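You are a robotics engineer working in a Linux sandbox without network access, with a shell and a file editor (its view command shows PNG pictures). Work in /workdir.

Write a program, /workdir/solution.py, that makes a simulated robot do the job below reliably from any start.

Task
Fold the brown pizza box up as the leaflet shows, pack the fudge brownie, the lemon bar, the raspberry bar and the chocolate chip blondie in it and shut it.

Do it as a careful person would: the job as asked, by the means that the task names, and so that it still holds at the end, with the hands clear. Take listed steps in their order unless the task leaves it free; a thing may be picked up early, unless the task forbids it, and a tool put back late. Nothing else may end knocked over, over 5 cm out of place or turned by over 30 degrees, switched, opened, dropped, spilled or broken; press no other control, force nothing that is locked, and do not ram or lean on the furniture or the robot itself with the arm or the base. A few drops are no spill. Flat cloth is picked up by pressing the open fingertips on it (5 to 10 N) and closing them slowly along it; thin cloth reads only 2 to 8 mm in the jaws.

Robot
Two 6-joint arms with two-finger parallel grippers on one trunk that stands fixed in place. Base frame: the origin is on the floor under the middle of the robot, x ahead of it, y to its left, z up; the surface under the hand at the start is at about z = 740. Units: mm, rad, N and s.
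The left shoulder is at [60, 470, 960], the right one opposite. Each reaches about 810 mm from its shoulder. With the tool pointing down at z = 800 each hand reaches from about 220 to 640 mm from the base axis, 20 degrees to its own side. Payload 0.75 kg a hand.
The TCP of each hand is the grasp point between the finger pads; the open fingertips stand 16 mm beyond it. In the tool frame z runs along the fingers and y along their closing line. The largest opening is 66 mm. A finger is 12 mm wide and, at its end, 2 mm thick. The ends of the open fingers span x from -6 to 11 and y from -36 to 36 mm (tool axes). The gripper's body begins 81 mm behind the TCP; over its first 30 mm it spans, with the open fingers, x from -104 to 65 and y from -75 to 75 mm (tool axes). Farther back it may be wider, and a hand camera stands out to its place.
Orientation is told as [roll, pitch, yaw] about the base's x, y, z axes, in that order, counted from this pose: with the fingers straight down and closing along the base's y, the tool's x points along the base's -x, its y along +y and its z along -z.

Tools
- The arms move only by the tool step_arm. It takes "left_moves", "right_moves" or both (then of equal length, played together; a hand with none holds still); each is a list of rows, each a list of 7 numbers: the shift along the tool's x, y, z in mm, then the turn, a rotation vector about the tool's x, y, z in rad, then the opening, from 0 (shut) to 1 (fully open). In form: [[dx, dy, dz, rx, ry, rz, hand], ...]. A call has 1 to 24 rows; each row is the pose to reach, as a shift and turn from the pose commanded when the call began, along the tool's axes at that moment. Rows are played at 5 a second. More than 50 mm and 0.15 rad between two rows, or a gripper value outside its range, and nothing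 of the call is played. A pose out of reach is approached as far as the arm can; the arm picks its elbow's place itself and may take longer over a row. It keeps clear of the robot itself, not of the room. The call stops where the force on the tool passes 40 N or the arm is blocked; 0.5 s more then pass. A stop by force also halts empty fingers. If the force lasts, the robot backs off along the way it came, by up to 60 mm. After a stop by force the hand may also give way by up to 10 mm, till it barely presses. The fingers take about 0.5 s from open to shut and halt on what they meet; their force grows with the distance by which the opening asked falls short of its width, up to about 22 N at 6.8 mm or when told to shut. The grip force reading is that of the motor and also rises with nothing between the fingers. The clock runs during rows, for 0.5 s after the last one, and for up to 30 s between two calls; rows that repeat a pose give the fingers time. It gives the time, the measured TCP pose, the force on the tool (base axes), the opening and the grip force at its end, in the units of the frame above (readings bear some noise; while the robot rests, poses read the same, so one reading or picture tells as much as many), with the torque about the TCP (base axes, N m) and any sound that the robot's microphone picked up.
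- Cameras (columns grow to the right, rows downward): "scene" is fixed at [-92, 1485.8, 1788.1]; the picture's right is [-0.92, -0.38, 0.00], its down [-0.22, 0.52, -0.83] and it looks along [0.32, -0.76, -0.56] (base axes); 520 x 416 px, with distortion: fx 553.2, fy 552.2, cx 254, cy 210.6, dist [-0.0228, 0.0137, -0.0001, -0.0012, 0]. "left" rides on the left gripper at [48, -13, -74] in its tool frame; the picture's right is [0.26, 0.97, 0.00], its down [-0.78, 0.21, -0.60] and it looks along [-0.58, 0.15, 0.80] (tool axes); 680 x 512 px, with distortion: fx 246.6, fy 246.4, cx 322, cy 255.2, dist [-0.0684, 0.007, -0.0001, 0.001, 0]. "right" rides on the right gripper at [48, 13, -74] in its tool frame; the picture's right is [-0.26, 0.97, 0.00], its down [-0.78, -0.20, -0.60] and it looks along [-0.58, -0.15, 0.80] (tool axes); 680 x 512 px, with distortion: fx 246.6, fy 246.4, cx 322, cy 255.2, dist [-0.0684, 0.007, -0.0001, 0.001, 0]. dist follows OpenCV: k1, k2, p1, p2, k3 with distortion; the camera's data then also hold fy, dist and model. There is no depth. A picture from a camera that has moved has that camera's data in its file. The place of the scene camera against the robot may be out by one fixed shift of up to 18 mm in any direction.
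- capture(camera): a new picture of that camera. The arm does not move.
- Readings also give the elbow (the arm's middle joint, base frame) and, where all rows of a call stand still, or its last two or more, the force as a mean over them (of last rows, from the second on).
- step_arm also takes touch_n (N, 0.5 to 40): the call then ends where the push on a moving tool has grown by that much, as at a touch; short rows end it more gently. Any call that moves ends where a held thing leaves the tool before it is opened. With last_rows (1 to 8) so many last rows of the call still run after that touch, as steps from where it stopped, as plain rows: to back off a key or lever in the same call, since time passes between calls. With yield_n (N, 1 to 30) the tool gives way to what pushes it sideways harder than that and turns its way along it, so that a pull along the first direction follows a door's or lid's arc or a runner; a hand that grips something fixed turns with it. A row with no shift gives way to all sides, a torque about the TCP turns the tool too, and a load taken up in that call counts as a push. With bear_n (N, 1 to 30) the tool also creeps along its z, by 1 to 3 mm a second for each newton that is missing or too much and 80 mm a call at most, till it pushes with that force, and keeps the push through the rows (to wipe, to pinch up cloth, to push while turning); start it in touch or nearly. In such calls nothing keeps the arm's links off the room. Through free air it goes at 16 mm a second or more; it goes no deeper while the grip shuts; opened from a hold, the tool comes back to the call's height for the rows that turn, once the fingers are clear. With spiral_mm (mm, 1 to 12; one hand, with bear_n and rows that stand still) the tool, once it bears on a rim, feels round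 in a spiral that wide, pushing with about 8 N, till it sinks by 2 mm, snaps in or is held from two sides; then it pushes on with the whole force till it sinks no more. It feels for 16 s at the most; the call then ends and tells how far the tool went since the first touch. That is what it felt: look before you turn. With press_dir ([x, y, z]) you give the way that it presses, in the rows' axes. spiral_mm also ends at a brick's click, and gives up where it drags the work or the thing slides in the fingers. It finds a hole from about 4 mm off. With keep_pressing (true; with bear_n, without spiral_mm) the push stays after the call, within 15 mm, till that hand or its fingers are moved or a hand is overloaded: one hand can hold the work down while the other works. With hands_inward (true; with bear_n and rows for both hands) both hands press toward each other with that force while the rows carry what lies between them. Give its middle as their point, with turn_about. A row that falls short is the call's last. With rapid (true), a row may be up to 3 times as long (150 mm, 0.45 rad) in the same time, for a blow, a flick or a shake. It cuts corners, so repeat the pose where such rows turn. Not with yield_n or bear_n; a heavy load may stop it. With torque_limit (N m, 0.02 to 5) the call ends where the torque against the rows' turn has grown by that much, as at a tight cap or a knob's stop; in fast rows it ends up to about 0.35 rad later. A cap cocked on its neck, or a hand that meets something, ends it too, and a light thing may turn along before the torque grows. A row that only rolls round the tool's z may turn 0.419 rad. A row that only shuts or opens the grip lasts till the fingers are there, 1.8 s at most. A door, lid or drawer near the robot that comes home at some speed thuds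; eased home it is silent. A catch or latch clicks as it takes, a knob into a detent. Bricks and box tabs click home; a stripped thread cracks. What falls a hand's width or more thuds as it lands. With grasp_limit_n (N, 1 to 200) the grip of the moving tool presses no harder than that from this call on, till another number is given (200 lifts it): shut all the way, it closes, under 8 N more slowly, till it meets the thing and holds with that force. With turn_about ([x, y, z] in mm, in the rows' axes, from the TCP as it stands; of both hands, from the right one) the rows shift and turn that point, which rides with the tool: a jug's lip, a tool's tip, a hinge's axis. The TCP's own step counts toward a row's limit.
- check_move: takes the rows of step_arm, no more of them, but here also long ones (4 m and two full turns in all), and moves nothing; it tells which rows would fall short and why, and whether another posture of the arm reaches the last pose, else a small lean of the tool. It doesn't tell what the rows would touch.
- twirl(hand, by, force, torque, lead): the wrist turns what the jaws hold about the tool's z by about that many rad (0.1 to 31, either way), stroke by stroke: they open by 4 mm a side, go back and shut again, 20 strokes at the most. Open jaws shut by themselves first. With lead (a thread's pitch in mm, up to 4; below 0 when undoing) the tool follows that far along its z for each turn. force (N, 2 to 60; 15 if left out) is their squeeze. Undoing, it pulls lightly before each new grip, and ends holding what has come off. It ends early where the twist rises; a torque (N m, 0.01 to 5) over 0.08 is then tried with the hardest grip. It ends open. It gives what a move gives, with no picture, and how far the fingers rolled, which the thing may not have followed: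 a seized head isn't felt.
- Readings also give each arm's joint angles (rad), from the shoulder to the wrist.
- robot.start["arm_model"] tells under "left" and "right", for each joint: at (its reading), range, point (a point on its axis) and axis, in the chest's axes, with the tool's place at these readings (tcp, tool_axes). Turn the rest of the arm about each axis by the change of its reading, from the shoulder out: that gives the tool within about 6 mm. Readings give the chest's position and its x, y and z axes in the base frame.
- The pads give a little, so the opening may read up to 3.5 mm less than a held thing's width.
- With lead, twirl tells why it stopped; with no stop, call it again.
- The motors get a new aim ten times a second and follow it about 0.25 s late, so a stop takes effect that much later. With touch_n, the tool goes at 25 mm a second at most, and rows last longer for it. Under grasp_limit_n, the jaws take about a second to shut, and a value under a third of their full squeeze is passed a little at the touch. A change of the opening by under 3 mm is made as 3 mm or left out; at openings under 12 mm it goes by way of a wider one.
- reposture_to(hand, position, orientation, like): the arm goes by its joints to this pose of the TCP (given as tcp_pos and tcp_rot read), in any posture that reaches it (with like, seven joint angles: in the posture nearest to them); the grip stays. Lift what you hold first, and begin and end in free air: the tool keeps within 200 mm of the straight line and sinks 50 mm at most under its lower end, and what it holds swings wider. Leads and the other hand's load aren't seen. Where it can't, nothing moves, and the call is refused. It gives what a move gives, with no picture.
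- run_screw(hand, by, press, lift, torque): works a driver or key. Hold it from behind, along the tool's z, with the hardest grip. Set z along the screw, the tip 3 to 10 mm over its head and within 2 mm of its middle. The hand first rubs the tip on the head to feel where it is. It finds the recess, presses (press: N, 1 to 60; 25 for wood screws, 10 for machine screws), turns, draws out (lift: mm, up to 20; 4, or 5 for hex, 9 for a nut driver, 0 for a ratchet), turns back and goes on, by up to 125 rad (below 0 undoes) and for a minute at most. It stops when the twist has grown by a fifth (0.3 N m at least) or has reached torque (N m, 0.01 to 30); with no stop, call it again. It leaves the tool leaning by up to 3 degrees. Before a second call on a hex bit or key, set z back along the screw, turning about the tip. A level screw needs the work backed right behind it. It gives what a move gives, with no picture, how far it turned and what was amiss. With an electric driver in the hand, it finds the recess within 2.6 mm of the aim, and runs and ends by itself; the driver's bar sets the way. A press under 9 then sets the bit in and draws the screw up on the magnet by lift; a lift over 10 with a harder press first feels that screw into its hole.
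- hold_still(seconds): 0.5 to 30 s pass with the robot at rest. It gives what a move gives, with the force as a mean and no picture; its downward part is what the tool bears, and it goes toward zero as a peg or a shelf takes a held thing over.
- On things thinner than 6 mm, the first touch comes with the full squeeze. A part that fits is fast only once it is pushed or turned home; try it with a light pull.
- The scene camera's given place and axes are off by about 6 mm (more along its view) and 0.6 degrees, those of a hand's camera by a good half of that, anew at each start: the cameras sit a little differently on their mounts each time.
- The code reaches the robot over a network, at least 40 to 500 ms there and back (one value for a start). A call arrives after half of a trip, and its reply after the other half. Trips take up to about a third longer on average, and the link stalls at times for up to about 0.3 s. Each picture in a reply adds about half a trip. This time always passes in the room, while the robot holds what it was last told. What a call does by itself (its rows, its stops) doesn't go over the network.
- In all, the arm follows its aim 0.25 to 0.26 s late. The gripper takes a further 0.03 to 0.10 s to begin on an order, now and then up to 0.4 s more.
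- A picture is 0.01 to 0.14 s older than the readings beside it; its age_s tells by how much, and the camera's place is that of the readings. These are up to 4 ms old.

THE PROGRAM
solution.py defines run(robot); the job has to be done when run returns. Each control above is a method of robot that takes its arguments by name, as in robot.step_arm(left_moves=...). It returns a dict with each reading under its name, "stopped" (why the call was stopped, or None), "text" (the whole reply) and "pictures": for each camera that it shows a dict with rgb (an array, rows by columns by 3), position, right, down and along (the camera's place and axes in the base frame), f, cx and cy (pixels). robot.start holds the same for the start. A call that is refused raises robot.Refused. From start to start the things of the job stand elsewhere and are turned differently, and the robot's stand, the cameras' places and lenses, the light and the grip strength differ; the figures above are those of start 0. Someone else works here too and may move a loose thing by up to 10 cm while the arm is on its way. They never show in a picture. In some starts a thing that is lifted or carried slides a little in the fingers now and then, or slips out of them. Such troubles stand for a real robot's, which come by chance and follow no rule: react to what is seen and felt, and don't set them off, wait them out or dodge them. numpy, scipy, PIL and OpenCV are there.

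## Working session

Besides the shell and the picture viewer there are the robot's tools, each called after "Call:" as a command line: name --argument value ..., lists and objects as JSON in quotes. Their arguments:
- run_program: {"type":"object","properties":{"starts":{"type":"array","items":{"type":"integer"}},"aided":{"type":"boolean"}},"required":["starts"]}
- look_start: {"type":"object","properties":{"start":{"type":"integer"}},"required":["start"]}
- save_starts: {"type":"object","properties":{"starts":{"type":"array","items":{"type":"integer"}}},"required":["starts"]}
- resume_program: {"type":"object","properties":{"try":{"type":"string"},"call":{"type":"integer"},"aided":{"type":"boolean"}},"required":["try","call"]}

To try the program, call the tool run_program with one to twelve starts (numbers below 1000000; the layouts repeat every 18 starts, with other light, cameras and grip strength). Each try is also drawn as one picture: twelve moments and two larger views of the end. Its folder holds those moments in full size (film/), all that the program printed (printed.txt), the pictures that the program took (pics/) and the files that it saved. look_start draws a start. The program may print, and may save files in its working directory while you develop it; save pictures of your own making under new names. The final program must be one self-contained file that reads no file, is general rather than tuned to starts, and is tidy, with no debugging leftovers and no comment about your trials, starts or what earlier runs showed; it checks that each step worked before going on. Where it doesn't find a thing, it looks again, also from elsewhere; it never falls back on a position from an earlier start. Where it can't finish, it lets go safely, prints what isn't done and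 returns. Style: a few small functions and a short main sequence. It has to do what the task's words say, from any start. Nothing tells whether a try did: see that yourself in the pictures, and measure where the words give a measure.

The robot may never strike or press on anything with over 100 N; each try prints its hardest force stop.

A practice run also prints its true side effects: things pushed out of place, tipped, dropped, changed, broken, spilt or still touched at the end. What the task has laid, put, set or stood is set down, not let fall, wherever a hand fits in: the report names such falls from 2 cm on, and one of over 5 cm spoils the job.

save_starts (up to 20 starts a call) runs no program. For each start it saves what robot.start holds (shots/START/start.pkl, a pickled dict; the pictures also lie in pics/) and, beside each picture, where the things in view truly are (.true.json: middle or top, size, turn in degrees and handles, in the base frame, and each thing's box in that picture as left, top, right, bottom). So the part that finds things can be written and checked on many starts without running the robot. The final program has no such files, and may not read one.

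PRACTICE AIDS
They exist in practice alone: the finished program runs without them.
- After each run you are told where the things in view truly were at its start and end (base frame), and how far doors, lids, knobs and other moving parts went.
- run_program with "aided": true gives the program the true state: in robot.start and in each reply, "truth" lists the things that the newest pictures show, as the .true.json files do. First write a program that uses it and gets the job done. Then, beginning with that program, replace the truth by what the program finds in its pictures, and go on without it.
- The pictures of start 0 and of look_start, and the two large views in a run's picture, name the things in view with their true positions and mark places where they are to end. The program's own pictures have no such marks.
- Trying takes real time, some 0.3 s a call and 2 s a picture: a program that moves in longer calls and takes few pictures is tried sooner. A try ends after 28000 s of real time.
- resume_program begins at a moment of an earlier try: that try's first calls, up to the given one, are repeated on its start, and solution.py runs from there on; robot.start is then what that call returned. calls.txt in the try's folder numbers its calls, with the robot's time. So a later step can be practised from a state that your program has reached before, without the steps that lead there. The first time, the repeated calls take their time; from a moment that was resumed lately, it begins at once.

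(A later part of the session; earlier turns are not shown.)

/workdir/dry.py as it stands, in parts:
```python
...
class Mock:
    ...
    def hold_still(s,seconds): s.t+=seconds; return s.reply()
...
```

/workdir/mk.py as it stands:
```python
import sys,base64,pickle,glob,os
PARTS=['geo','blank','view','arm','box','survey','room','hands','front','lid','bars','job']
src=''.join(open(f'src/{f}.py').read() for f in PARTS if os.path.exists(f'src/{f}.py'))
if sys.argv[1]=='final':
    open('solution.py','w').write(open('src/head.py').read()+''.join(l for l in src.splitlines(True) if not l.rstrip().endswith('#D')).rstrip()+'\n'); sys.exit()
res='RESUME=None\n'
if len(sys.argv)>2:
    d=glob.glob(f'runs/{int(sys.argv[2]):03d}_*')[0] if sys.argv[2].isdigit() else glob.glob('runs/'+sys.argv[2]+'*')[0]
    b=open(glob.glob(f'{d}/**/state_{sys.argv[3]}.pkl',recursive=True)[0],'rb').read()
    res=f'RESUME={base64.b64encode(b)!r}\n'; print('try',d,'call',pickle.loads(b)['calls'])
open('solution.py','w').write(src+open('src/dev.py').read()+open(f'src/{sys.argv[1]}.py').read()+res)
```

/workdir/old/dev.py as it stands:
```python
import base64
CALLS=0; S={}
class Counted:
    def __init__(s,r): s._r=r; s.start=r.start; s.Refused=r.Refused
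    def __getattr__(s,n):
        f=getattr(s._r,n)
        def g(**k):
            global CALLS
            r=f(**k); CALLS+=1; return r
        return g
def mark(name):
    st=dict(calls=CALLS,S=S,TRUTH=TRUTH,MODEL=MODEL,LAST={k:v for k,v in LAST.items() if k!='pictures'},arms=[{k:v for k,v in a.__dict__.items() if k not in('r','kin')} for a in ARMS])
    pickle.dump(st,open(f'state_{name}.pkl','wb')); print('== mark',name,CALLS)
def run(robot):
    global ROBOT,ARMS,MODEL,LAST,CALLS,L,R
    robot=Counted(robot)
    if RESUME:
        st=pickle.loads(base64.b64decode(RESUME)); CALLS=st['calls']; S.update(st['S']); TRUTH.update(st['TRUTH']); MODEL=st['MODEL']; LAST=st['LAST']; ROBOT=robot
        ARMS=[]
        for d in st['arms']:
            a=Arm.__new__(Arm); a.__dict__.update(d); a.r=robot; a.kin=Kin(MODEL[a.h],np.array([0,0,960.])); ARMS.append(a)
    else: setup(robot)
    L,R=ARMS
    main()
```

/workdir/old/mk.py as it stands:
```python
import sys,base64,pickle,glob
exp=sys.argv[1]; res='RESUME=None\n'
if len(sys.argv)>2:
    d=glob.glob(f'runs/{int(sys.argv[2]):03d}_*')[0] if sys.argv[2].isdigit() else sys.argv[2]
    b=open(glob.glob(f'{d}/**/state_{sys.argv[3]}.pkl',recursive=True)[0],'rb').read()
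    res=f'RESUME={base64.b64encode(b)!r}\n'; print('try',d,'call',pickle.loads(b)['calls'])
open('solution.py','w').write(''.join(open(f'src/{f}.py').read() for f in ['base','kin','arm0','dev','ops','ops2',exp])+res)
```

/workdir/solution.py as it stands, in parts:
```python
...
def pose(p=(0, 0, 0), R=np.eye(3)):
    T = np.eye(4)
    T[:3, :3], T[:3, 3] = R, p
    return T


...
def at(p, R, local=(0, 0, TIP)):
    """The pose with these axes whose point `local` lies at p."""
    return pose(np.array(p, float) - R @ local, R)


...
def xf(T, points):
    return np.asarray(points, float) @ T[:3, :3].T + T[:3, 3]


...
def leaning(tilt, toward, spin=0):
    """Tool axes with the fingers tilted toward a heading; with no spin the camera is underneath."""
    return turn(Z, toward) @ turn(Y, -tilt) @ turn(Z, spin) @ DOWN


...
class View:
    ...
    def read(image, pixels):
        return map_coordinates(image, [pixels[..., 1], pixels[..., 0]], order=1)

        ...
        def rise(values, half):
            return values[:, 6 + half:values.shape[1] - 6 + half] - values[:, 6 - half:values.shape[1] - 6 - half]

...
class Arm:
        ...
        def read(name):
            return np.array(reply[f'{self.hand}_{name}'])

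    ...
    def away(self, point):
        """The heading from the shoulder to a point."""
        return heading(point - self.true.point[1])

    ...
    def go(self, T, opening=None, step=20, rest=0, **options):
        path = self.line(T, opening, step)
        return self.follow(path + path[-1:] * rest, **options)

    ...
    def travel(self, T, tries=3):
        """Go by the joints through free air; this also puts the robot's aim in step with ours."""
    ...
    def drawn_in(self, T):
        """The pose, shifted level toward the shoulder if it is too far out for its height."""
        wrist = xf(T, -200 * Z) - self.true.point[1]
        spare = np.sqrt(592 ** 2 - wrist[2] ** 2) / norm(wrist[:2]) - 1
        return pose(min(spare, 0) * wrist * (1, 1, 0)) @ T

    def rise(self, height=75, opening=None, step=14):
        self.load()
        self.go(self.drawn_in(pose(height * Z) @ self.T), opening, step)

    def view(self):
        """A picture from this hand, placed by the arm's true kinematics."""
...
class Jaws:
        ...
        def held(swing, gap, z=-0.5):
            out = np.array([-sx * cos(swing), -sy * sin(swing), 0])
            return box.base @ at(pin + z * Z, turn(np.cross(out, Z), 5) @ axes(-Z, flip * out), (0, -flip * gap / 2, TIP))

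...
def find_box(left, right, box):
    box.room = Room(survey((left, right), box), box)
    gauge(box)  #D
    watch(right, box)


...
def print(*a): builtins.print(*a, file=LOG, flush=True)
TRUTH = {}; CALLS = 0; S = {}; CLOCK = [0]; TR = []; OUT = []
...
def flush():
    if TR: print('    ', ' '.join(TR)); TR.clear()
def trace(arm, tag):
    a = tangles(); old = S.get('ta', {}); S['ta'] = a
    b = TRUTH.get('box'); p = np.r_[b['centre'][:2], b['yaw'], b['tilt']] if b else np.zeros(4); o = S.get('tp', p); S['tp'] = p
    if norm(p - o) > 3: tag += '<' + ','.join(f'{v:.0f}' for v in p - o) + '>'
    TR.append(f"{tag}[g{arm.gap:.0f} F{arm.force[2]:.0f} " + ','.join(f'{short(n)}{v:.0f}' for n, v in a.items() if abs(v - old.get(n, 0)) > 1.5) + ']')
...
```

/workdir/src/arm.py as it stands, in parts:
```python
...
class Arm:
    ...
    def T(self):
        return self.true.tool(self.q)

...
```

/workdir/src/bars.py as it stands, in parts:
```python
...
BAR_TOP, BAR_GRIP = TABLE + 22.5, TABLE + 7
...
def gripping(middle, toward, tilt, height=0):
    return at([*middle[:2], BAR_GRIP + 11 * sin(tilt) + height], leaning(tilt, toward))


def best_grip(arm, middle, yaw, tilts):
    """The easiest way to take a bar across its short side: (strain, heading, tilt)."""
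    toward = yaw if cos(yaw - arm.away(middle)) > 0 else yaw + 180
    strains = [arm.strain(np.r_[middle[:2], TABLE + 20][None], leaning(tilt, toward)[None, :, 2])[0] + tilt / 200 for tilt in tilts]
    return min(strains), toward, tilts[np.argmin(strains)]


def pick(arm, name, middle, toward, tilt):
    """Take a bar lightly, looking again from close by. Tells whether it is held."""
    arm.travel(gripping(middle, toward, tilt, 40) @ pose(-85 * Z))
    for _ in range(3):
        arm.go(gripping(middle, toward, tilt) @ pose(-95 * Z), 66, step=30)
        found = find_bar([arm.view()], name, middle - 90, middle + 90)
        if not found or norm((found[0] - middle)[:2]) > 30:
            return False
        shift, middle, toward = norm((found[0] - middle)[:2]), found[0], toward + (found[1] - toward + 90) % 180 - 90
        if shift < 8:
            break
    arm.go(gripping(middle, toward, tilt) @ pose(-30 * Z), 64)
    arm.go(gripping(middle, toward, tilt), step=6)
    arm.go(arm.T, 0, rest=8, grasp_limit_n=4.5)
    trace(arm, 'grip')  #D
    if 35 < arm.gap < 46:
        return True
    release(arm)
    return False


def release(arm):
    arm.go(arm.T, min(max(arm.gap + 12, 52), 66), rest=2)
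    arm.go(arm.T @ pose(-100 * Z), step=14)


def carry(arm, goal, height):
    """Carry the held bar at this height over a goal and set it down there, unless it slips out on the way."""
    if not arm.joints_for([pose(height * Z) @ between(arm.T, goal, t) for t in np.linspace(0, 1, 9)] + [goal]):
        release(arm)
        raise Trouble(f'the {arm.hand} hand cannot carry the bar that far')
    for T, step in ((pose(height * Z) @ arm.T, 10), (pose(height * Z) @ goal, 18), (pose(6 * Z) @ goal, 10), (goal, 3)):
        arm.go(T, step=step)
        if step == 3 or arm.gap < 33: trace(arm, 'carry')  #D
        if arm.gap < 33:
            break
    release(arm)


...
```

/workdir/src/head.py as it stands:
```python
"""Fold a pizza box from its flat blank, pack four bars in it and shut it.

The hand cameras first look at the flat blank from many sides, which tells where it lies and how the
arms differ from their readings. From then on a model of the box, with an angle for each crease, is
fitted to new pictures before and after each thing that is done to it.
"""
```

```bash
cd /workdir
python - <<'E'
import re
s=open('src/bars.py').read()
s=s.replace('''    """Take a bar lightly, looking again from close by. Tells whether it is held."""''','''    """Take a bar lightly, looking again from close by. Tells whether it is between the fingers."""''')
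s=s.replace('''    arm.go(arm.T, 0, rest=8, grasp_limit_n=4.5)
    trace(arm, 'grip')  #D
    if 35 < arm.gap < 46:
        return True
''','''    arm.go(arm.T, 46, rest=4, grasp_limit_n=2.5)
    arm.go(arm.T, 39.5, rest=5)
    trace(arm, f'grip{arm.gap:.1f}')  #D
    if arm.gap < 44:
        return True
''')
s=s.replace('''        arm.go(T, step=step)
        if step == 3 or arm.gap < 33: trace(arm, 'carry')  #D
        if arm.gap < 33:
            break
''','''        stopped = arm.go(T, step=step)['stopped']
        if step == 3 or stopped: trace(arm, 'carry')  #D
        if stopped:
            break
''')
open('src/bars.py','w').write(s)
E
cat > src/e3.py <<'E'
PATIENCE = 1
def where(name):
    t = TRUTH[name]; return xf(inv(S['gauge']), np.array(t['centre'], float)) * (1, 1, 0) + BAR_TOP * Z, t['yaw'] + 90
def main():
    find_box(L, R, box)
    def state(tag):
        r = R.robot.hold_still(seconds=0.5); print('   ', tag, 'gap %.1f force %.1f' % (r['right_finger_gap'], r['right_grasp_force']))
    curve = abs(TRUTH['box']['centre'][0] - 458) < 30
    for name in ['raspberry bar'] * 3 + ['fudge brownie', 'lemon bar', 'chocolate chip blondie'] + ['raspberry bar']:
        R.travel(R.drawn_in(at((500, -140, 1000), leaning(32, R.away(np.array((500, -140, 1000))), 160)))); R.go(R.T, 66); R.view()
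        strain, toward, tilt = best_grip(R, *where(name), (20, 26, 32, 38))
        print(name, where(name), strain)
        if strain > 5: continue
        if pick(R, name, where(name)[0], toward, tilt):
            state('grip'); R.go(pose(30 * Z) @ R.T, step=10); R.view(); print('    z', TRUTH[name]['centre']); state('up')
            R.go(pose(-25 * Z) @ R.T, step=10); R.go(pose(-5 * Z) @ R.T, step=3); release(R)
        R.rise(60); flush()
    if curve:
        name = 'raspberry bar'; strain, toward, tilt = best_grip(R, *where(name), (20, 26, 32, 38))
        if pick(R, name, where(name)[0], toward, tilt):
            for limit in (2, 3, 4.5, 2):
                R.go(R.T, 48, rest=4); R.go(R.T, 0, rest=10, grasp_limit_n=limit); state(f'shut {limit}')
            R.go(R.T, 48, rest=4); R.go(R.T, 39.5, rest=10, grasp_limit_n=2.5); state('again'); release(R)
E
python mk.py e3; python -c "import ast;ast.parse(open('solution.py').read())"
```

```text
(no output)
```

Call:
run_program --starts '[18,23,33]' --aided true

```text
start 18: the program ran to its end; ended at 331 s after 200 calls; force stops 0; side effects: bake berry bar broken; picture: runs/108_start18/film.png
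truly, at the start (base frame, mm): brown pizza box middle [458.0, 199.0, 741.0], turned 17.0 degrees; fudge brownie middle [595.0, -283.0, 754.0], turned 74.0 degrees; brown pizza box inside top [457.0, 201.0, 743.0], turned 17.0 degrees; lemon bar middle [619.0, -213.0, 754.0], turned 72.0 degrees; raspberry bar middle [491.0, -247.0, 754.0], turned 70.0 degrees; chocolate chip blondie middle [515.0, -177.0, 754.0], turned 68.0 degrees; small baking sheet middle [555.0, -230.0, 746.0], turned 71.0 degrees; air vent middle [360.0, -395.0, 751.0], turned -90.0 degrees; bottle collar middle [450.0, -395.0, 752.0], turned -90.0 degrees; brown pizza box left side middle [345.0, 165.0, 741.0], turned to 0.0 degrees (shut 90.0, open 0.0); brown pizza box left front ear middle [380.0, 48.0, 741.0], turned to -0.0 degrees (shut 90.0, open 0.0); travel cap middle [535.0, -410.0, 761.0], turned -90.0 degrees; brown pizza box inner wall middle [510.0, 24.0, 741.0], turned to -0.0 degrees (shut 90.0, open 0.0); handle ring middle [275.0, -450.0, 757.0], turned -90.0 degrees; training bottle middle [435.0, -490.0, 789.0], turned -90.0 degrees; brown pizza box left back ear middle [309.0, 282.0, 741.0], turned to 0.0 degrees (shut 90.0, open 0.0)
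truly, at the end (base frame, mm): brown pizza box middle [458.0, 199.0, 741.0], turned 17.0 degrees; fudge brownie middle [600.0, -281.0, 754.0], turned 73.0 degrees; brown pizza box inside top [457.0, 201.0, 743.0], turned 17.0 degrees; lemon bar middle [617.0, -214.0, 754.0], turned 71.0 degrees; raspberry bar middle [503.0, -234.0, 754.0], turned 69.0 degrees; chocolate chip blondie middle [517.0, -175.0, 754.0], turned 67.0 degrees; small baking sheet middle [555.0, -230.0, 746.0], turned 71.0 degrees; bottle collar middle [450.0, -395.0, 752.0], turned -90.0 degrees; travel cap middle [535.0, -410.0, 761.0], turned -90.0 degrees; air vent middle [360.0, -395.0, 751.0], turned -90.0 degrees; brown pizza box inner wall middle [510.0, 24.0, 741.0], turned to -0.0 degrees (shut 90.0, open 0.0); training bottle middle [435.0, -490.0, 789.0], turned -90.0 degrees; brown pizza box wall top middle [502.0, 52.0, 741.0], turned to -0.0 degrees (shut 90.0, open 0.0); bottle nipple middle [350.0, -480.0, 758.0], turned -90.0 degrees; brown pizza box left front ear middle [380.0, 48.0, 741.0], turned to -0.0 degrees (shut 90.0, open 0.0); name band middle [535.0, -505.0, 749.0], turned -90.0 degrees
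truly, parts that move: brown pizza box left side turns from 90 (shut) to 0 (open) degrees: 0 at the start, 0 to 0 on the way, 0 at the end; brown pizza box left front ear turns from 90 (shut) to 0 (open) degrees: -0 at the start, -0 to -0 on the way, -0 at the end; brown pizza box inner wall turns from 90 (shut) to 0 (open) degrees: -0 at the start, -0 to -0 on the way, -0 at the end; brown pizza box left back ear turns from 90 (shut) to 0 (open) degrees: 0 at the start, 0 to 0 on the way, 0 at the end; brown pizza box right lid wing turns from 90 (shut) to 0 (open) degrees: 0 at the start, 0 to 0 on the way, 0 at the end; brown pizza box lid turns from 90 (shut) to 0 (open) degrees: 0 at the start, 0 to 0 on the way, 0 at the end; brown pizza box back wall turns from 90 (shut) to 0 (open) degrees: -0 at the start, -0 to -0 on the way, -0 at the end; brown pizza box right back ear turns from 90 (shut) to 0 (open) degrees: 0 at the start, 0 to 0 on the way, 0 at the end

start 23: the program ran to its end; ended at 251 s after 176 calls; force stops 0; side effects: none; picture: runs/108_start23/film.png
truly, at the start (base frame, mm): brown pizza box middle [328.0, 285.0, 741.0], turned 12.0 degrees; fudge brownie middle [584.0, -174.0, 754.0], turned 98.0 degrees; brown pizza box inside top [327.0, 286.0, 743.0], turned 12.0 degrees; lemon bar middle [578.0, -99.0, 754.0], turned 96.0 degrees; raspberry bar middle [475.0, -184.0, 754.0], turned 94.0 degrees; chocolate chip blondie middle [468.0, -109.0, 754.0], turned 92.0 degrees; brown pizza box front wall middle [354.0, 164.0, 741.0], turned to -0.0 degrees (shut 90.0, open 0.0); brown pizza box wall top middle [360.0, 135.0, 741.0], turned to -0.0 degrees (shut 90.0, open 0.0); brown pizza box inner wall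 middle [366.0, 106.0, 741.0], turned to -0.0 degrees (shut 90.0, open 0.0); brown pizza box right front ear middle [469.0, 190.0, 741.0], turned to -0.0 degrees (shut 90.0, open 0.0); brown pizza box left front ear middle [238.0, 140.0, 741.0], turned to -0.0 degrees (shut 90.0, open 0.0); brown pizza box right side middle [443.0, 310.0, 741.0], turned to 0.0 degrees (shut 90.0, open 0.0); brown pizza box left side middle [212.0, 260.0, 741.0], turned to -0.0 degrees (shut 90.0, open 0.0); brown pizza box back wall middle [302.0, 405.0, 741.0], turned to -0.0 degrees (shut 90.0, open 0.0); brown pizza box right back ear middle [417.0, 429.0, 741.0], turned to 0.0 degrees (shut 90.0, open 0.0); brown pizza box left back ear middle [187.0, 380.0, 741.0], turned to 0.0 degrees (shut 90.0, open 0.0)
truly, at the end (base frame, mm): brown pizza box middle [328.0, 285.0, 741.0], turned 12.0 degrees; fudge brownie middle [584.0, -179.0, 754.0], turned 97.0 degrees; brown pizza box inside top [327.0, 286.0, 743.0], turned 12.0 degrees; lemon bar middle [577.0, -100.0, 754.0], turned 96.0 degrees; raspberry bar middle [490.0, -172.0, 754.0], turned 93.0 degrees; chocolate chip blondie middle [467.0, -110.0, 754.0], turned 92.0 degrees; small baking sheet middle [526.0, -141.0, 746.0], turned 95.0 degrees; bottle collar middle [450.0, -295.0, 752.0], turned -90.0 degrees; travel cap middle [535.0, -310.0, 761.0], turned -90.0 degrees; air vent middle [360.0, -295.0, 751.0], turned -90.0 degrees; training bottle middle [435.0, -390.0, 789.0], turned -90.0 degrees; bottle nipple middle [350.0, -380.0, 758.0], turned -90.0 degrees; name band middle [535.0, -405.0, 749.0], turned -90.0 degrees; handle ring middle [275.0, -350.0, 757.0], turned -90.0 degrees; brown pizza box right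 lid wing middle [382.0, 547.0, 741.0], turned to 0.0 degrees (shut 90.0, open 0.0); brown pizza box lid middle [277.0, 521.0, 741.0], turned to -0.0 degrees (shut 90.0, open 0.0)
truly, parts that move: brown pizza box front wall turns from 90 (shut) to 0 (open) degrees: -0 at the start, -0 to -0 on the way, -0 at the end; brown pizza box wall top turns from 90 (shut) to 0 (open) degrees: -0 at the start, -0 to -0 on the way, -0 at the end; brown pizza box inner wall turns from 90 (shut) to 0 (open) degrees: -0 at the start, -0 to -0 on the way, -0 at the end; brown pizza box right front ear turns from 90 (shut) to 0 (open) degrees: -0 at the start, -0 to -0 on the way, -0 at the end; brown pizza box left front ear turns from 90 (shut) to 0 (open) degrees: -0 at the start, -0 to -0 on the way, -0 at the end; brown pizza box right side turns from 90 (shut) to 0 (open) degrees: 0 at the start, 0 to 0 on the way, 0 at the end; brown pizza box left side turns from 90 (shut) to 0 (open) degrees: -0 at the start, -0 to -0 on the way, -0 at the end; brown pizza box back wall turns from 90 (shut) to 0 (open) degrees: -0 at the start, -0 to -0 on the way, -0 at the end

start 33: the program ran to its end; ended at 251 s after 176 calls; force stops 0; side effects: bake berry bar broken; picture: runs/108_start33/film.png
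truly, at the start (base frame, mm): brown pizza box middle [384.0, 136.0, 741.0], turned 34.0 degrees; fudge brownie middle [433.0, -166.0, 754.0], turned 179.0 degrees; brown pizza box inside top [383.0, 138.0, 743.0], turned 34.0 degrees; lemon bar middle [358.0, -162.0, 754.0], turned 177.0 degrees; raspberry bar middle [426.0, -276.0, 754.0], turned 175.0 degrees; chocolate chip blondie middle [351.0, -271.0, 754.0], turned 173.0 degrees; brown pizza box left side middle [286.0, 70.0, 741.0], turned to 0.0 degrees (shut 90.0, open 0.0); brown pizza box back wall middle [315.0, 238.0, 741.0], turned to -0.0 degrees (shut 90.0, open 0.0); brown pizza box left back ear middle [218.0, 171.0, 741.0], turned to 0.0 degrees (shut 90.0, open 0.0); brown pizza box front wall middle [453.0, 34.0, 741.0], turned to -0.0 degrees (shut 90.0, open 0.0); brown pizza box left front ear middle [355.0, -31.0, 741.0], turned to -0.0 degrees (shut 90.0, open 0.0); brown pizza box right side middle [482.0, 203.0, 741.0], turned to 0.0 degrees (shut 90.0, open 0.0); brown pizza box wall top middle [470.0, 10.0, 741.0], turned to -0.0 degrees (shut 90.0, open 0.0); small baking sheet middle [392.0, -219.0, 746.0], turned 176.0 degrees; brown pizza box inner wall middle [487.0, -15.0, 741.0], turned to -0.0 degrees (shut 90.0, open 0.0); brown pizza box right back ear middle [413.0, 304.0, 741.0], turned to 0.0 degrees (shut 90.0, open 0.0)
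truly, at the end (base frame, mm): brown pizza box middle [384.0, 136.0, 741.0], turned 34.0 degrees; fudge brownie middle [441.0, -162.0, 754.0], turned -180.0 degrees; brown pizza box inside top [383.0, 138.0, 743.0], turned 34.0 degrees; lemon bar middle [360.0, -161.0, 754.0], turned 177.0 degrees; raspberry bar middle [431.0, -275.0, 752.0], turned 176.0 degrees; chocolate chip blondie middle [353.0, -272.0, 754.0], turned 174.0 degrees; small baking sheet middle [394.0, -219.0, 746.0], turned 177.0 degrees; bottle collar middle [450.0, -445.0, 752.0], turned -90.0 degrees; air vent middle [360.0, -445.0, 751.0], turned -90.0 degrees; travel cap middle [535.0, -460.0, 761.0], turned -90.0 degrees; training bottle middle [435.0, -540.0, 789.0], turned -90.0 degrees; bottle nipple middle [350.0, -530.0, 758.0], turned -90.0 degrees; handle ring middle [275.0, -500.0, 757.0], turned -90.0 degrees; baby shoe middle [316.0, 580.0, 761.0], turned -96.0 degrees; name band middle [535.0, -555.0, 749.0], turned -90.0 degrees; brown pizza box right lid wing middle [336.0, 399.0, 741.0], turned to 0.0 degrees (shut 90.0, open 0.0)
truly, parts that move: brown pizza box left side turns from 90 (shut) to 0 (open) degrees: 0 at the start, 0 to 0 on the way, 0 at the end; brown pizza box back wall turns from 90 (shut) to 0 (open) degrees: -0 at the start, -0 to -0 on the way, -0 at the end; brown pizza box left back ear turns from 90 (shut) to 0 (open) degrees: 0 at the start, 0 to 0 on the way, 0 at the end; brown pizza box front wall turns from 90 (shut) to 0 (open) degrees: -0 at the start, -0 to -0 on the way, -0 at the end; brown pizza box left front ear turns from 90 (shut) to 0 (open) degrees: -0 at the start, -0 to -0 on the way, -0 at the end; brown pizza box right side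 turns from 90 (shut) to 0 (open) degrees: 0 at the start, 0 to 0 on the way, 0 at the end; brown pizza box wall top turns from 90 (shut) to 0 (open) degrees: -0 at the start, -0 to -0 on the way, -0 at the end; brown pizza box inner wall turns from 90 (shut) to 0 (open) degrees: -0 at the start, -0 to -0 on the way, -0 at the end
```

```bash
cd /workdir; for s in 18 23 33; do echo "--- $s"; tail -n +4 runs/108_start$s/log.txt | cut -c1-220; done
```

```text
--- 18
     ras(487,-250,160 0.91/0.79 e1,0,0 z754)
   ! 53 ['stopped in row 5 (right hand): the held thing left the tool; ']
    grip gap 37.8 force 4.8
    z [495.0, -242.0, 793.0]
    up gap 37.8 force 4.9
     grip37.8[g38 F1 ]
raspberry bar (array([ 490.9, -245.3,  762.5]), 160.0) 0.1
     ras(492,-244,160 0.88/0.77 e1,1,0 z754)
   ! 72 ['stopped in row 4 (right hand): the held thing left the tool; ']
    grip gap 40.7 force 0.3
     grip37.6[g38 F0 ]
   ! 74 ['stopped in row 3 (right hand): the held thing left the tool; ']
    z [501.0, -238.0, 754.0]
    up gap 39.4 force 0.1
raspberry bar (array([ 495.9, -241.3,  762.5]), 160.0) 0.1
    grip gap 39.2 force 0.5
    z [502.0, -235.0, 754.0]
    up gap 39.2 force 0.0
     ras(497,-238,160 0.78/0.67 e1,3,0 z754) grip39.2[g39 F0 ]
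fudge brownie (array([ 589.5, -287.2,  762.5]), 164.0) 0.1
     fud(591,-287,163 0.89/0.86 e2,0,-1 z754)
   ! 110 ['stopped in row 4 (right hand): the held thing left the tool; ']
    grip gap 38.9 force 1.7
    z [600.0, -281.0, 796.0]
    up gap 38.9 force 1.5
     grip38.9[g39 F-1 ]
lemon bar (array([ 614.1, -217.4,  762.5]), 162.0) 0.1
    grip gap 41.6 force 2.0
    z [618.0, -213.0, 782.0]
    up gap 41.6 force 1.6
     lem(616,-216,162 0.92/0.89 e2,1,-0 z754) grip41.6[g42 F3 ]
chocolate chip blondie (array([ 512.5, -178.5,  762.5]), 158.0) 0.1
    grip gap 40.9 force 3.8
    z [517.0, -174.0, 783.0]
    up gap 40.9 force 3.7
     chi(514,-179,157 0.86/0.94 e2,-1,-1 z754) grip40.9[g41 F3 ]
raspberry bar (array([ 496.9, -238.3,  762.5]), 160.0) 0.1
    grip gap 40.3 force 0.1
    z [502.0, -235.0, 754.0]
    up gap 40.3 force 0.1
     ras(497,-239,158 0.78/0.67 e0,-1,-2 z754) grip40.3[g40 F1 ]
    shut 2 gap 32.1 force 3.4
    shut 3 gap 32.8 force 2.0
    shut 4.5 gap 31.2 force 4.0
    shut 2 gap 31.2 force 3.3
    again gap 38.5 force 0.0
     ras(497,-238,158 0.78/0.67 e0,0,-2 z754) grip38.1[g38 F1 ]
--- 23
     ras(482,-188,4 0.89/0.79 e-0,-0,0 z754)
   ! 53 ['stopped in row 4 (right hand): the held thing left the tool; ']
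    grip gap 38.4 force 4.3
    z [480.0, -179.0, 794.0]
    up gap 38.4 force 4.6
     grip38.4[g38 F2 ]
raspberry bar (array([ 486.8, -183.5,  762.5]), 184.0) 0.1
     ras(487,-183,3 0.89/0.77 e-0,-0,-1 z754)
   ! 72 ['stopped in row 5 (right hand): the held thing left the tool; ']
    grip gap 39.6 force 2.5
    z [484.0, -175.0, 795.0]
    up gap 39.6 force 2.1
     grip39.6[g40 F1 ]
raspberry bar (array([ 492.9, -178.5,  762.5]), 183.0) 0.1
    grip gap 40.0 force 1.5
    z [484.0, -175.0, 784.0]
    up gap 40.0 force 1.1
     ras(492,-179,3 0.89/0.78 e-1,-0,0 z754) grip40.0[g40 F1 ]
fudge brownie (array([ 590.9, -179.5,  762.5]), 188.0) 0.1
     fud(592,-179,7 0.90/0.87 e1,0,-1 z754)
   ! 110 ['stopped in row 5 (right hand): the held thing left the tool; ']
    grip gap 39.2 force 0.7
    z [585.0, -173.0, 754.0]
    up gap 40.0 force 0.1
     grip40.4[g40 F0 ]
lemon bar (array([ 585.6, -104.4,  762.5]), 186.0) 0.13
    grip gap 41.2 force 3.8
    z [577.0, -99.0, 785.0]
    up gap 41.2 force 3.1
     lem(588,-104,6 0.87/0.72 e2,0,-0 z754) grip41.2[g41 F2 ]
chocolate chip blondie (array([ 475.5, -113.4,  762.5]), 182.0) 0.1
    grip gap 40.8 force 2.9
    z [466.0, -109.0, 784.0]
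    up gap 40.8 force 3.9
     chi(478,-113,2 0.88/0.85 e2,0,-0 z754) grip40.8[g41 F3 ]
raspberry bar (array([ 490.9, -179.5,  762.5]), 183.0) 0.1
     ras(491,-181,2 0.89/0.77 e0,-1,-2 z754)
   ! 167 ['stopped in row 5 (right hand): the held thing left the tool; ']
    grip gap 39.6 force 2.6
    z [489.0, -172.0, 795.0]
    up gap 39.6 force 2.8
     grip39.6[g40 F1 ]
--- 33
     ras(417,-278,86 0.86/0.79 e-1,-0,0 z754)
   ! 53 ['stopped in row 4 (right hand): the held thing left the tool; ']
    grip gap 38.6 force 4.6
    z [431.0, -275.0, 791.0]
    up gap 38.6 force 4.3
     grip38.6[g39 F-0 ]
raspberry bar (array([ 423.9, -276.7,  762.5]), 266.0) 0.1
    grip gap 39.8 force 3.0
     ras(423,-277,86 0.87/0.80 e-1,-0,-0 z754) grip39.8[g40 F4 ]
   ! 74 ['stopped in row 4 (right hand): the held thing left the tool; ']
    z [432.0, -275.0, 785.0]
    up gap 39.5 force 2.4
raspberry bar (array([ 428.9, -275.7,  762.5]), 266.0) 0.1
    grip gap 39.8 force 2.2
    z [439.0, -275.0, 786.0]
    up gap 39.8 force 1.8
     ras(428,-275,86 0.88/0.81 e-1,1,-0 z754) grip39.8[g40 F2 ]
fudge brownie (array([ 425.9, -167.7,  762.5]), 270.0) 0.1
     fud(425,-168,90 0.84/0.82 e-1,-0,0 z754)
   ! 110 ['stopped in row 3 (right hand): the held thing left the tool; ']
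    grip gap 39.5 force 1.2
    z [440.0, -162.0, 794.0]
    up gap 39.5 force 1.5
     grip39.5[g40 F1 ]
lemon bar (array([ 351. , -163.6,  762.5]), 268.0) 0.1
    grip gap 41.2 force 3.6
    z [359.0, -163.0, 784.0]
    up gap 41.2 force 4.1
     lem(351,-164,87 0.89/0.85 e0,0,-1 z754) grip41.2[g41 F2 ]
chocolate chip blondie (array([ 344.9, -273.6,  762.5]), 264.0) 0.1
    grip gap 41.2 force 3.5
    z [354.0, -272.0, 785.0]
    up gap 41.2 force 3.9
     chi(345,-272,83 0.88/0.90 e-0,2,-1 z754) grip41.2[g41 F4 ]
raspberry bar (array([ 428.9, -275.7,  762.5]), 266.0) 0.1
     ras(428,-276,86 0.87/0.81 e-1,-0,-0 z754)
   ! 167 ['stopped in row 5 (right hand): the held thing left the tool; ']
    grip gap 39.5 force 0.1
    z [439.0, -273.0, 754.0]
    up gap 39.5 force 0.1
     grip39.5[g40 F0 ]
```

```bash
cd /workdir; sed -n 44,80p runs/108_start18/calls.txt | cut -c1-200; grep -n -i -E "broken|squeez|dent" -r runs/108_start18/printed.txt runs/107_start18/printed.txt | head
```

```text
44 60.1 s reposture_to
45 61.1 s step_arm
46 61.3 s capture
47 65.4 s reposture_to
48 66.6 s step_arm
49 66.9 s capture
50 68.7 s step_arm
51 70.7 s step_arm
52 73.7 s step_arm
53 75.9 s step_arm
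54 77.1 s hold_still
55 78.5 s step_arm
56 78.8 s capture
57 80.2 s hold_still
58 81.6 s step_arm
59 82.8 s step_arm
60 84.3 s step_arm
61 86.7 s step_arm
62 88.5 s step_arm
63 92.4 s reposture_to
64 93.5 s step_arm
65 93.8 s capture
66 97.9 s reposture_to
67 99.0 s step_arm
68 99.3 s capture
69 101.2 s step_arm
70 103.1 s step_arm
71 105.7 s step_arm
72 107.7 s step_arm
73 109.0 s hold_still
74 110.4 s step_arm
75 110.6 s capture
76 112.1 s hold_still
77 113.5 s step_arm
78 114.6 s step_arm
79 116.1 s step_arm
80 118.5 s step_arm
```

```bash
cd /workdir
cat > src/e3.py <<'E'
PATIENCE = 1
def where(name):
    t = TRUTH[name]; return xf(inv(S['gauge']), np.array(t['centre'], float)) * (1, 1, 0) + BAR_TOP * Z, t['yaw'] + 90
def main():
    find_box(L, R, box)
    def jaw(gap, rest=2, **k):
        t = CLOCK[0]; r = R.go(R.T, gap, rest=rest, **k)
        TR.append('%s>%.1f/%.1f%s(%.1fs)' % (gap, r['right_finger_gap'], r['right_grasp_force'], '!' if r['stopped'] else '', CLOCK[0] - t))
        if r['stopped']: TR.append('dz%.1f' % (R.T[2, 3] - S.get('z', 0))); R.travel(R.T)
    mode = int(np.argmin(abs(TRUTH['box']['centre'][0] - np.array([458, 328, 384]))))
    for limit in (200, 2):
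        for _ in range(2):
            jaw(66, grasp_limit_n=limit)
            for g in (46, 43, 40): jaw(g)
        flush()
    for name in ['raspberry bar'] * 3 + ['fudge brownie'] * 2 + ['lemon bar']:
        R.travel(R.drawn_in(at((500, -140, 1000), leaning(32, R.away(np.array((500, -140, 1000))), 160)))); R.go(R.T, 66, grasp_limit_n=200); R.view()
        middle = where(name)[0]; strain, toward, tilt = best_grip(R, *where(name), (20, 26, 32, 38))
        TR.append(name); R.travel(gripping(middle, toward, tilt, 40) @ pose(-85 * Z)); R.go(gripping(middle, toward, tilt) @ pose(-30 * Z), 64); R.go(gripping(middle, toward, tilt), step=6)
        S['z'] = R.T[2, 3]
        if mode == 0: jaw(0, 10, grasp_limit_n=1); jaw(0, 5)
        if mode == 1: jaw(47); jaw(0, 10, grasp_limit_n=2); jaw(0, 5)
        if mode == 2: jaw(47); jaw(43.5); jaw(40.3, 4); jaw(40.3, 4)
        R.go(pose(30 * Z) @ R.T, step=10); R.view(); TR.append('z%d g%.1f' % (TRUTH[name]['centre'][2], R.gap))
        R.go(pose(-25 * Z) @ R.T, step=10); R.go(pose(-5 * Z) @ R.T, step=3); release(R)
        R.rise(60); flush()
E
python mk.py e3
```

```text
(no output)
```

Call:
run_program --starts '[18,23,33]' --aided true

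```text
start 18: the program ran to its end; ended at 262 s after 149 calls; force stops 0; side effects: none; picture: runs/109_start18/film.png
truly, at the start (base frame, mm): brown pizza box middle [458.0, 199.0, 741.0], turned 17.0 degrees; fudge brownie middle [595.0, -283.0, 754.0], turned 74.0 degrees; brown pizza box inside top [457.0, 201.0, 743.0], turned 17.0 degrees; lemon bar middle [619.0, -213.0, 754.0], turned 72.0 degrees; raspberry bar middle [491.0, -247.0, 754.0], turned 70.0 degrees; chocolate chip blondie middle [515.0, -177.0, 754.0], turned 68.0 degrees; small baking sheet middle [555.0, -230.0, 746.0], turned 71.0 degrees; air vent middle [360.0, -395.0, 751.0], turned -90.0 degrees; bottle collar middle [450.0, -395.0, 752.0], turned -90.0 degrees; brown pizza box left side middle [345.0, 165.0, 741.0], turned to 0.0 degrees (shut 90.0, open 0.0); brown pizza box left front ear middle [380.0, 48.0, 741.0], turned to -0.0 degrees (shut 90.0, open 0.0); travel cap middle [535.0, -410.0, 761.0], turned -90.0 degrees; brown pizza box inner wall middle [510.0, 24.0, 741.0], turned to -0.0 degrees (shut 90.0, open 0.0); handle ring middle [275.0, -450.0, 757.0], turned -90.0 degrees; training bottle middle [435.0, -490.0, 789.0], turned -90.0 degrees; brown pizza box left back ear middle [309.0, 282.0, 741.0], turned to 0.0 degrees (shut 90.0, open 0.0)
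truly, at the end (base frame, mm): brown pizza box middle [458.0, 199.0, 741.0], turned 17.0 degrees; fudge brownie middle [591.0, -285.0, 754.0], turned 74.0 degrees; brown pizza box inside top [457.0, 201.0, 743.0], turned 17.0 degrees; lemon bar middle [617.0, -215.0, 754.0], turned 72.0 degrees; raspberry bar middle [488.0, -249.0, 754.0], turned 70.0 degrees; chocolate chip blondie middle [515.0, -177.0, 754.0], turned 68.0 degrees; small baking sheet middle [555.0, -230.0, 746.0], turned 71.0 degrees; travel cap middle [535.0, -410.0, 761.0], turned -90.0 degrees; bottle collar middle [450.0, -395.0, 752.0], turned -90.0 degrees; brown pizza box inner wall middle [510.0, 24.0, 741.0], turned to -0.0 degrees (shut 90.0, open 0.0); brown pizza box lid flap middle [355.0, 539.0, 741.0], turned to 0.0 degrees (shut 90.0, open 0.0); brown pizza box wall top middle [502.0, 52.0, 741.0], turned to -0.0 degrees (shut 90.0, open 0.0); baby shoe middle [316.0, 630.0, 761.0], turned -96.0 degrees; brown pizza box lid middle [388.0, 430.0, 741.0], turned to 0.0 degrees (shut 90.0, open 0.0); air vent middle [360.0, -395.0, 751.0], turned -90.0 degrees; brown pizza box front wall middle [493.0, 81.0, 741.0], turned to -0.0 degrees (shut 90.0, open 0.0)
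truly, parts that move: brown pizza box left side turns from 90 (shut) to 0 (open) degrees: 0 at the start, 0 to 0 on the way, 0 at the end; brown pizza box left front ear turns from 90 (shut) to 0 (open) degrees: -0 at the start, -0 to -0 on the way, -0 at the end; brown pizza box inner wall turns from 90 (shut) to 0 (open) degrees: -0 at the start, -0 to -0 on the way, -0 at the end; brown pizza box left back ear turns from 90 (shut) to 0 (open) degrees: 0 at the start, 0 to 0 on the way, 0 at the end; brown pizza box right lid wing turns from 90 (shut) to 0 (open) degrees: 0 at the start, 0 to 0 on the way, 0 at the end; brown pizza box lid turns from 90 (shut) to 0 (open) degrees: 0 at the start, 0 to 0 on the way, 0 at the end; brown pizza box back wall turns from 90 (shut) to 0 (open) degrees: -0 at the start, -0 to -0 on the way, -0 at the end; brown pizza box right back ear turns from 90 (shut) to 0 (open) degrees: 0 at the start, 0 to 0 on the way, 0 at the end

start 23: the program ran to its end; ended at 238 s after 155 calls; force stops 0; side effects: bake berry bar broken; picture: runs/109_start23/film.png
truly, at the start (base frame, mm): brown pizza box middle [328.0, 285.0, 741.0], turned 12.0 degrees; fudge brownie middle [584.0, -174.0, 754.0], turned 98.0 degrees; brown pizza box inside top [327.0, 286.0, 743.0], turned 12.0 degrees; lemon bar middle [578.0, -99.0, 754.0], turned 96.0 degrees; raspberry bar middle [475.0, -184.0, 754.0], turned 94.0 degrees; chocolate chip blondie middle [468.0, -109.0, 754.0], turned 92.0 degrees; brown pizza box front wall middle [354.0, 164.0, 741.0], turned to -0.0 degrees (shut 90.0, open 0.0); brown pizza box wall top middle [360.0, 135.0, 741.0], turned to -0.0 degrees (shut 90.0, open 0.0); brown pizza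 box inner wall middle [366.0, 106.0, 741.0], turned to -0.0 degrees (shut 90.0, open 0.0); brown pizza box right front ear middle [469.0, 190.0, 741.0], turned to -0.0 degrees (shut 90.0, open 0.0); brown pizza box left front ear middle [238.0, 140.0, 741.0], turned to -0.0 degrees (shut 90.0, open 0.0); brown pizza box right side middle [443.0, 310.0, 741.0], turned to 0.0 degrees (shut 90.0, open 0.0); brown pizza box left side middle [212.0, 260.0, 741.0], turned to -0.0 degrees (shut 90.0, open 0.0); brown pizza box back wall middle [302.0, 405.0, 741.0], turned to -0.0 degrees (shut 90.0, open 0.0); brown pizza box right back ear middle [417.0, 429.0, 741.0], turned to 0.0 degrees (shut 90.0, open 0.0); brown pizza box left back ear middle [187.0, 380.0, 741.0], turned to 0.0 degrees (shut 90.0, open 0.0)
truly, at the end (base frame, mm): brown pizza box middle [328.0, 285.0, 741.0], turned 12.0 degrees; fudge brownie middle [582.0, -175.0, 754.0], turned 100.0 degrees; brown pizza box inside top [327.0, 286.0, 743.0], turned 12.0 degrees; lemon bar middle [579.0, -97.0, 754.0], turned 96.0 degrees; raspberry bar middle [470.0, -183.0, 754.0], turned 96.0 degrees; chocolate chip blondie middle [468.0, -109.0, 754.0], turned 92.0 degrees; small baking sheet middle [526.0, -141.0, 746.0], turned 95.0 degrees; travel cap middle [535.0, -310.0, 761.0], turned -90.0 degrees; bottle collar middle [450.0, -295.0, 752.0], turned -90.0 degrees; air vent middle [360.0, -295.0, 751.0], turned -90.0 degrees; brown pizza box inner wall middle [366.0, 106.0, 741.0], turned to -0.0 degrees (shut 90.0, open 0.0); brown pizza box right lid wing middle [382.0, 547.0, 741.0], turned to 0.0 degrees (shut 90.0, open 0.0); training bottle middle [435.0, -390.0, 789.0], turned -90.0 degrees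; brown pizza box lid middle [277.0, 521.0, 741.0], turned to -0.0 degrees (shut 90.0, open 0.0); brown pizza box wall top middle [360.0, 135.0, 741.0], turned to -0.0 degrees (shut 90.0, open 0.0); brown pizza box right back ear middle [417.0, 429.0, 741.0], turned to 0.0 degrees (shut 90.0, open 0.0)
truly, parts that move: brown pizza box front wall turns from 90 (shut) to 0 (open) degrees: -0 at the start, -0 to -0 on the way, -0 at the end; brown pizza box wall top turns from 90 (shut) to 0 (open) degrees: -0 at the start, -0 to -0 on the way, -0 at the end; brown pizza box inner wall turns from 90 (shut) to 0 (open) degrees: -0 at the start, -0 to -0 on the way, -0 at the end; brown pizza box right front ear turns from 90 (shut) to 0 (open) degrees: -0 at the start, -0 to -0 on the way, -0 at the end; brown pizza box left front ear turns from 90 (shut) to 0 (open) degrees: -0 at the start, -0 to -0 on the way, -0 at the end; brown pizza box right side turns from 90 (shut) to 0 (open) degrees: 0 at the start, 0 to 0 on the way, 0 at the end; brown pizza box left side turns from 90 (shut) to 0 (open) degrees: -0 at the start, -0 to -0 on the way, -0 at the end; brown pizza box back wall turns from 90 (shut) to 0 (open) degrees: -0 at the start, -0 to -0 on the way, -0 at the end

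start 33: the program ran to its end; ended at 238 s after 162 calls; force stops 0; side effects: none; picture: runs/109_start33/film.png
truly, at the start (base frame, mm): brown pizza box middle [384.0, 136.0, 741.0], turned 34.0 degrees; fudge brownie middle [433.0, -166.0, 754.0], turned 179.0 degrees; brown pizza box inside top [383.0, 138.0, 743.0], turned 34.0 degrees; lemon bar middle [358.0, -162.0, 754.0], turned 177.0 degrees; raspberry bar middle [426.0, -276.0, 754.0], turned 175.0 degrees; chocolate chip blondie middle [351.0, -271.0, 754.0], turned 173.0 degrees; brown pizza box left side middle [286.0, 70.0, 741.0], turned to 0.0 degrees (shut 90.0, open 0.0); brown pizza box back wall middle [315.0, 238.0, 741.0], turned to -0.0 degrees (shut 90.0, open 0.0); brown pizza box left back ear middle [218.0, 171.0, 741.0], turned to 0.0 degrees (shut 90.0, open 0.0); brown pizza box front wall middle [453.0, 34.0, 741.0], turned to -0.0 degrees (shut 90.0, open 0.0); brown pizza box left front ear middle [355.0, -31.0, 741.0], turned to -0.0 degrees (shut 90.0, open 0.0); brown pizza box right side middle [482.0, 203.0, 741.0], turned to 0.0 degrees (shut 90.0, open 0.0); brown pizza box wall top middle [470.0, 10.0, 741.0], turned to -0.0 degrees (shut 90.0, open 0.0); small baking sheet middle [392.0, -219.0, 746.0], turned 176.0 degrees; brown pizza box inner wall middle [487.0, -15.0, 741.0], turned to -0.0 degrees (shut 90.0, open 0.0); brown pizza box right back ear middle [413.0, 304.0, 741.0], turned to 0.0 degrees (shut 90.0, open 0.0)
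truly, at the end (base frame, mm): brown pizza box middle [384.0, 136.0, 741.0], turned 34.0 degrees; fudge brownie middle [435.0, -166.0, 754.0], turned 179.0 degrees; brown pizza box inside top [383.0, 138.0, 743.0], turned 34.0 degrees; lemon bar middle [358.0, -160.0, 754.0], turned 178.0 degrees; raspberry bar middle [431.0, -275.0, 754.0], turned 175.0 degrees; chocolate chip blondie middle [351.0, -271.0, 754.0], turned 173.0 degrees; small baking sheet middle [392.0, -219.0, 746.0], turned 176.0 degrees; brown pizza box left front ear middle [355.0, -31.0, 741.0], turned to -0.0 degrees (shut 90.0, open 0.0); brown pizza box inner wall middle [487.0, -15.0, 741.0], turned to -0.0 degrees (shut 90.0, open 0.0); air vent middle [360.0, -445.0, 751.0], turned -90.0 degrees; brown pizza box wall top middle [470.0, 10.0, 741.0], turned to -0.0 degrees (shut 90.0, open 0.0); baby shoe middle [316.0, 580.0, 761.0], turned -96.0 degrees; brown pizza box front wall middle [453.0, 34.0, 741.0], turned to -0.0 degrees (shut 90.0, open 0.0); bottle collar middle [450.0, -445.0, 752.0], turned -90.0 degrees; brown pizza box left side middle [286.0, 70.0, 741.0], turned to 0.0 degrees (shut 90.0, open 0.0); brown pizza box right lid wing middle [336.0, 399.0, 741.0], turned to 0.0 degrees (shut 90.0, open 0.0)
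truly, parts that move: brown pizza box left side turns from 90 (shut) to 0 (open) degrees: 0 at the start, 0 to 0 on the way, 0 at the end; brown pizza box back wall turns from 90 (shut) to 0 (open) degrees: -0 at the start, -0 to -0 on the way, -0 at the end; brown pizza box left back ear turns from 90 (shut) to 0 (open) degrees: 0 at the start, 0 to 0 on the way, 0 at the end; brown pizza box front wall turns from 90 (shut) to 0 (open) degrees: -0 at the start, -0 to -0 on the way, -0 at the end; brown pizza box left front ear turns from 90 (shut) to 0 (open) degrees: -0 at the start, -0 to -0 on the way, -0 at the end; brown pizza box right side turns from 90 (shut) to 0 (open) degrees: 0 at the start, 0 to 0 on the way, 0 at the end; brown pizza box wall top turns from 90 (shut) to 0 (open) degrees: -0 at the start, -0 to -0 on the way, -0 at the end; brown pizza box inner wall turns from 90 (shut) to 0 (open) degrees: -0 at the start, -0 to -0 on the way, -0 at the end
```

```bash
cd /workdir; for s in 18 23 33; do echo "--- $s"; tail -n +3 runs/109_start$s/log.txt | cut -c1-260; done
```

```text
--- 18
     66>66.0/0.0(1.4s) 46>46.0/0.0(1.6s) 43>42.9/0.2(1.3s) 40>40.0/0.0(1.4s) 66>66.0/0.0(1.5s) 46>46.0/0.1(1.6s) 43>42.9/0.1(1.4s) 40>40.0/0.0(1.3s)
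     66>66.0/0.1(1.6s) 46>47.1/0.1(2.6s) 43>42.9/0.2(1.5s) 40>38.9/0.0(1.4s) 66>66.0/0.1(1.6s) 46>45.3/0.1(2.3s) 43>41.4/0.1(1.4s) 40>40.5/0.1(1.3s)
     raspberry bar 0>39.8/2.4(4.9s) 0>39.8/2.3(1.9s) z783 g39.6
     raspberry bar 0>40.9/0.5(4.6s) 0>40.9/0.6(2.0s) z784 g40.9
     raspberry bar 0>39.6/2.2(4.8s) 0>39.8/1.7(2.0s) z783 g39.6
     fudge brownie 0>37.4/2.9(5.1s) 0>37.4/3.5(2.0s) z784 g37.4
     fudge brownie 0>39.6/1.5(4.8s) 0>39.6/2.0(1.9s) z785 g39.6
     lemon bar 0>41.4/2.3(4.6s) 0>41.4/2.1(1.9s) z784 g41.4
--- 23
     66>66.0/0.0(1.2s) 46>46.0/0.0(1.4s) 43>43.2/0.1(1.2s) 40>40.0/0.0(1.2s) 66>66.0/0.0(1.5s) 46>46.0/0.0(1.4s) 43>43.2/0.1(1.2s) 40>40.0/0.2(1.2s)
     66>66.0/0.0(1.4s) 46>47.2/0.1(2.5s) 43>43.2/0.0(1.2s) 40>39.2/0.1(1.3s) 66>66.0/0.0(1.4s) 46>45.2/0.1(2.4s) 43>42.0/0.0(1.2s) 40>41.2/0.0(1.7s)
     raspberry bar 47>47.2/0.1(1.5s) 0>40.4/1.5(3.2s) 0>40.4/0.9(1.8s) z771 g35.6
   ! 71 ['stopped in row 2 (right hand): the held thing left the tool; ']
     raspberry bar 47>47.2/0.0(1.4s) 0>35.2/2.2(3.5s) 0>35.2/3.2(1.8s) z785 g35.2
     raspberry bar 47>47.2/0.0(1.5s) 0>35.2/3.0(3.4s) 0>35.2/3.0(1.8s) z784 g35.2
     fudge brownie 47>47.2/0.1(1.4s) 0>37.2/3.2(3.2s) 0>37.2/3.2(1.9s) z784 g37.2
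     fudge brownie 47>47.2/0.0(1.4s) 0>37.2/3.5(3.2s) 0>37.2/3.5(1.8s) z784 g37.2
     lemon bar 47>47.2/0.1(1.5s) 0>41.2/3.5(3.2s) 0>41.2/3.3(1.8s) z787 g41.2
--- 33
     66>66.1/0.0(1.3s) 46>45.9/0.1(1.6s) 43>43.1/0.1(1.3s) 40>40.0/0.1(1.4s) 66>66.1/0.1(1.5s) 46>45.9/0.1(1.5s) 43>43.1/0.0(1.3s) 40>40.0/0.0(1.4s)
     66>66.1/0.0(1.5s) 46>47.0/0.0(2.6s) 43>44.0/0.1(1.3s) 40>40.0/0.0(1.4s) 66>66.1/0.2(1.5s) 46>45.1/0.1(2.3s) 43>44.2/0.0(1.9s) 40>38.1/0.1(2.3s)
     raspberry bar 47>47.0/0.0(1.5s) 43.5>43.1/0.5(1.3s) 40.3>40.6/1.4(1.8s) 40.3>40.6/1.4(1.7s) z785 g40.3
     raspberry bar 47>47.0/0.1(1.5s) 43.5>43.1/0.0(1.4s)
   ! 85 ['stopped in row 3 (right hand): the held thing left the tool; ']
     40.3>39.5/3.0!(1.0s) dz0.3 40.3>39.5/2.7(1.8s) z784 g39.5
     raspberry bar 47>46.5/0.0(1.3s) 43.5>43.7/0.7(1.6s) 40.3>39.5/2.8(1.7s) 40.3>39.5/3.3(1.8s) z786 g39.5
     fudge brownie 47>46.5/0.2(1.6s) 43.5>43.4/0.5(1.3s) 40.3>39.2/2.1(1.8s) 40.3>38.9/1.3(1.7s) z784 g38.9
     fudge brownie 47>47.0/0.0(1.5s) 43.5>43.1/0.1(1.4s) 40.3>40.3/0.9(1.7s) 40.3>40.3/0.5(1.8s) z785 g40.3
     lemon bar 47>47.0/0.1(1.6s) 43.5>43.1/0.1(1.3s) 40.3>41.2/4.4(1.8s) 40.3>41.2/3.9(1.7s) z784 g41.2
```

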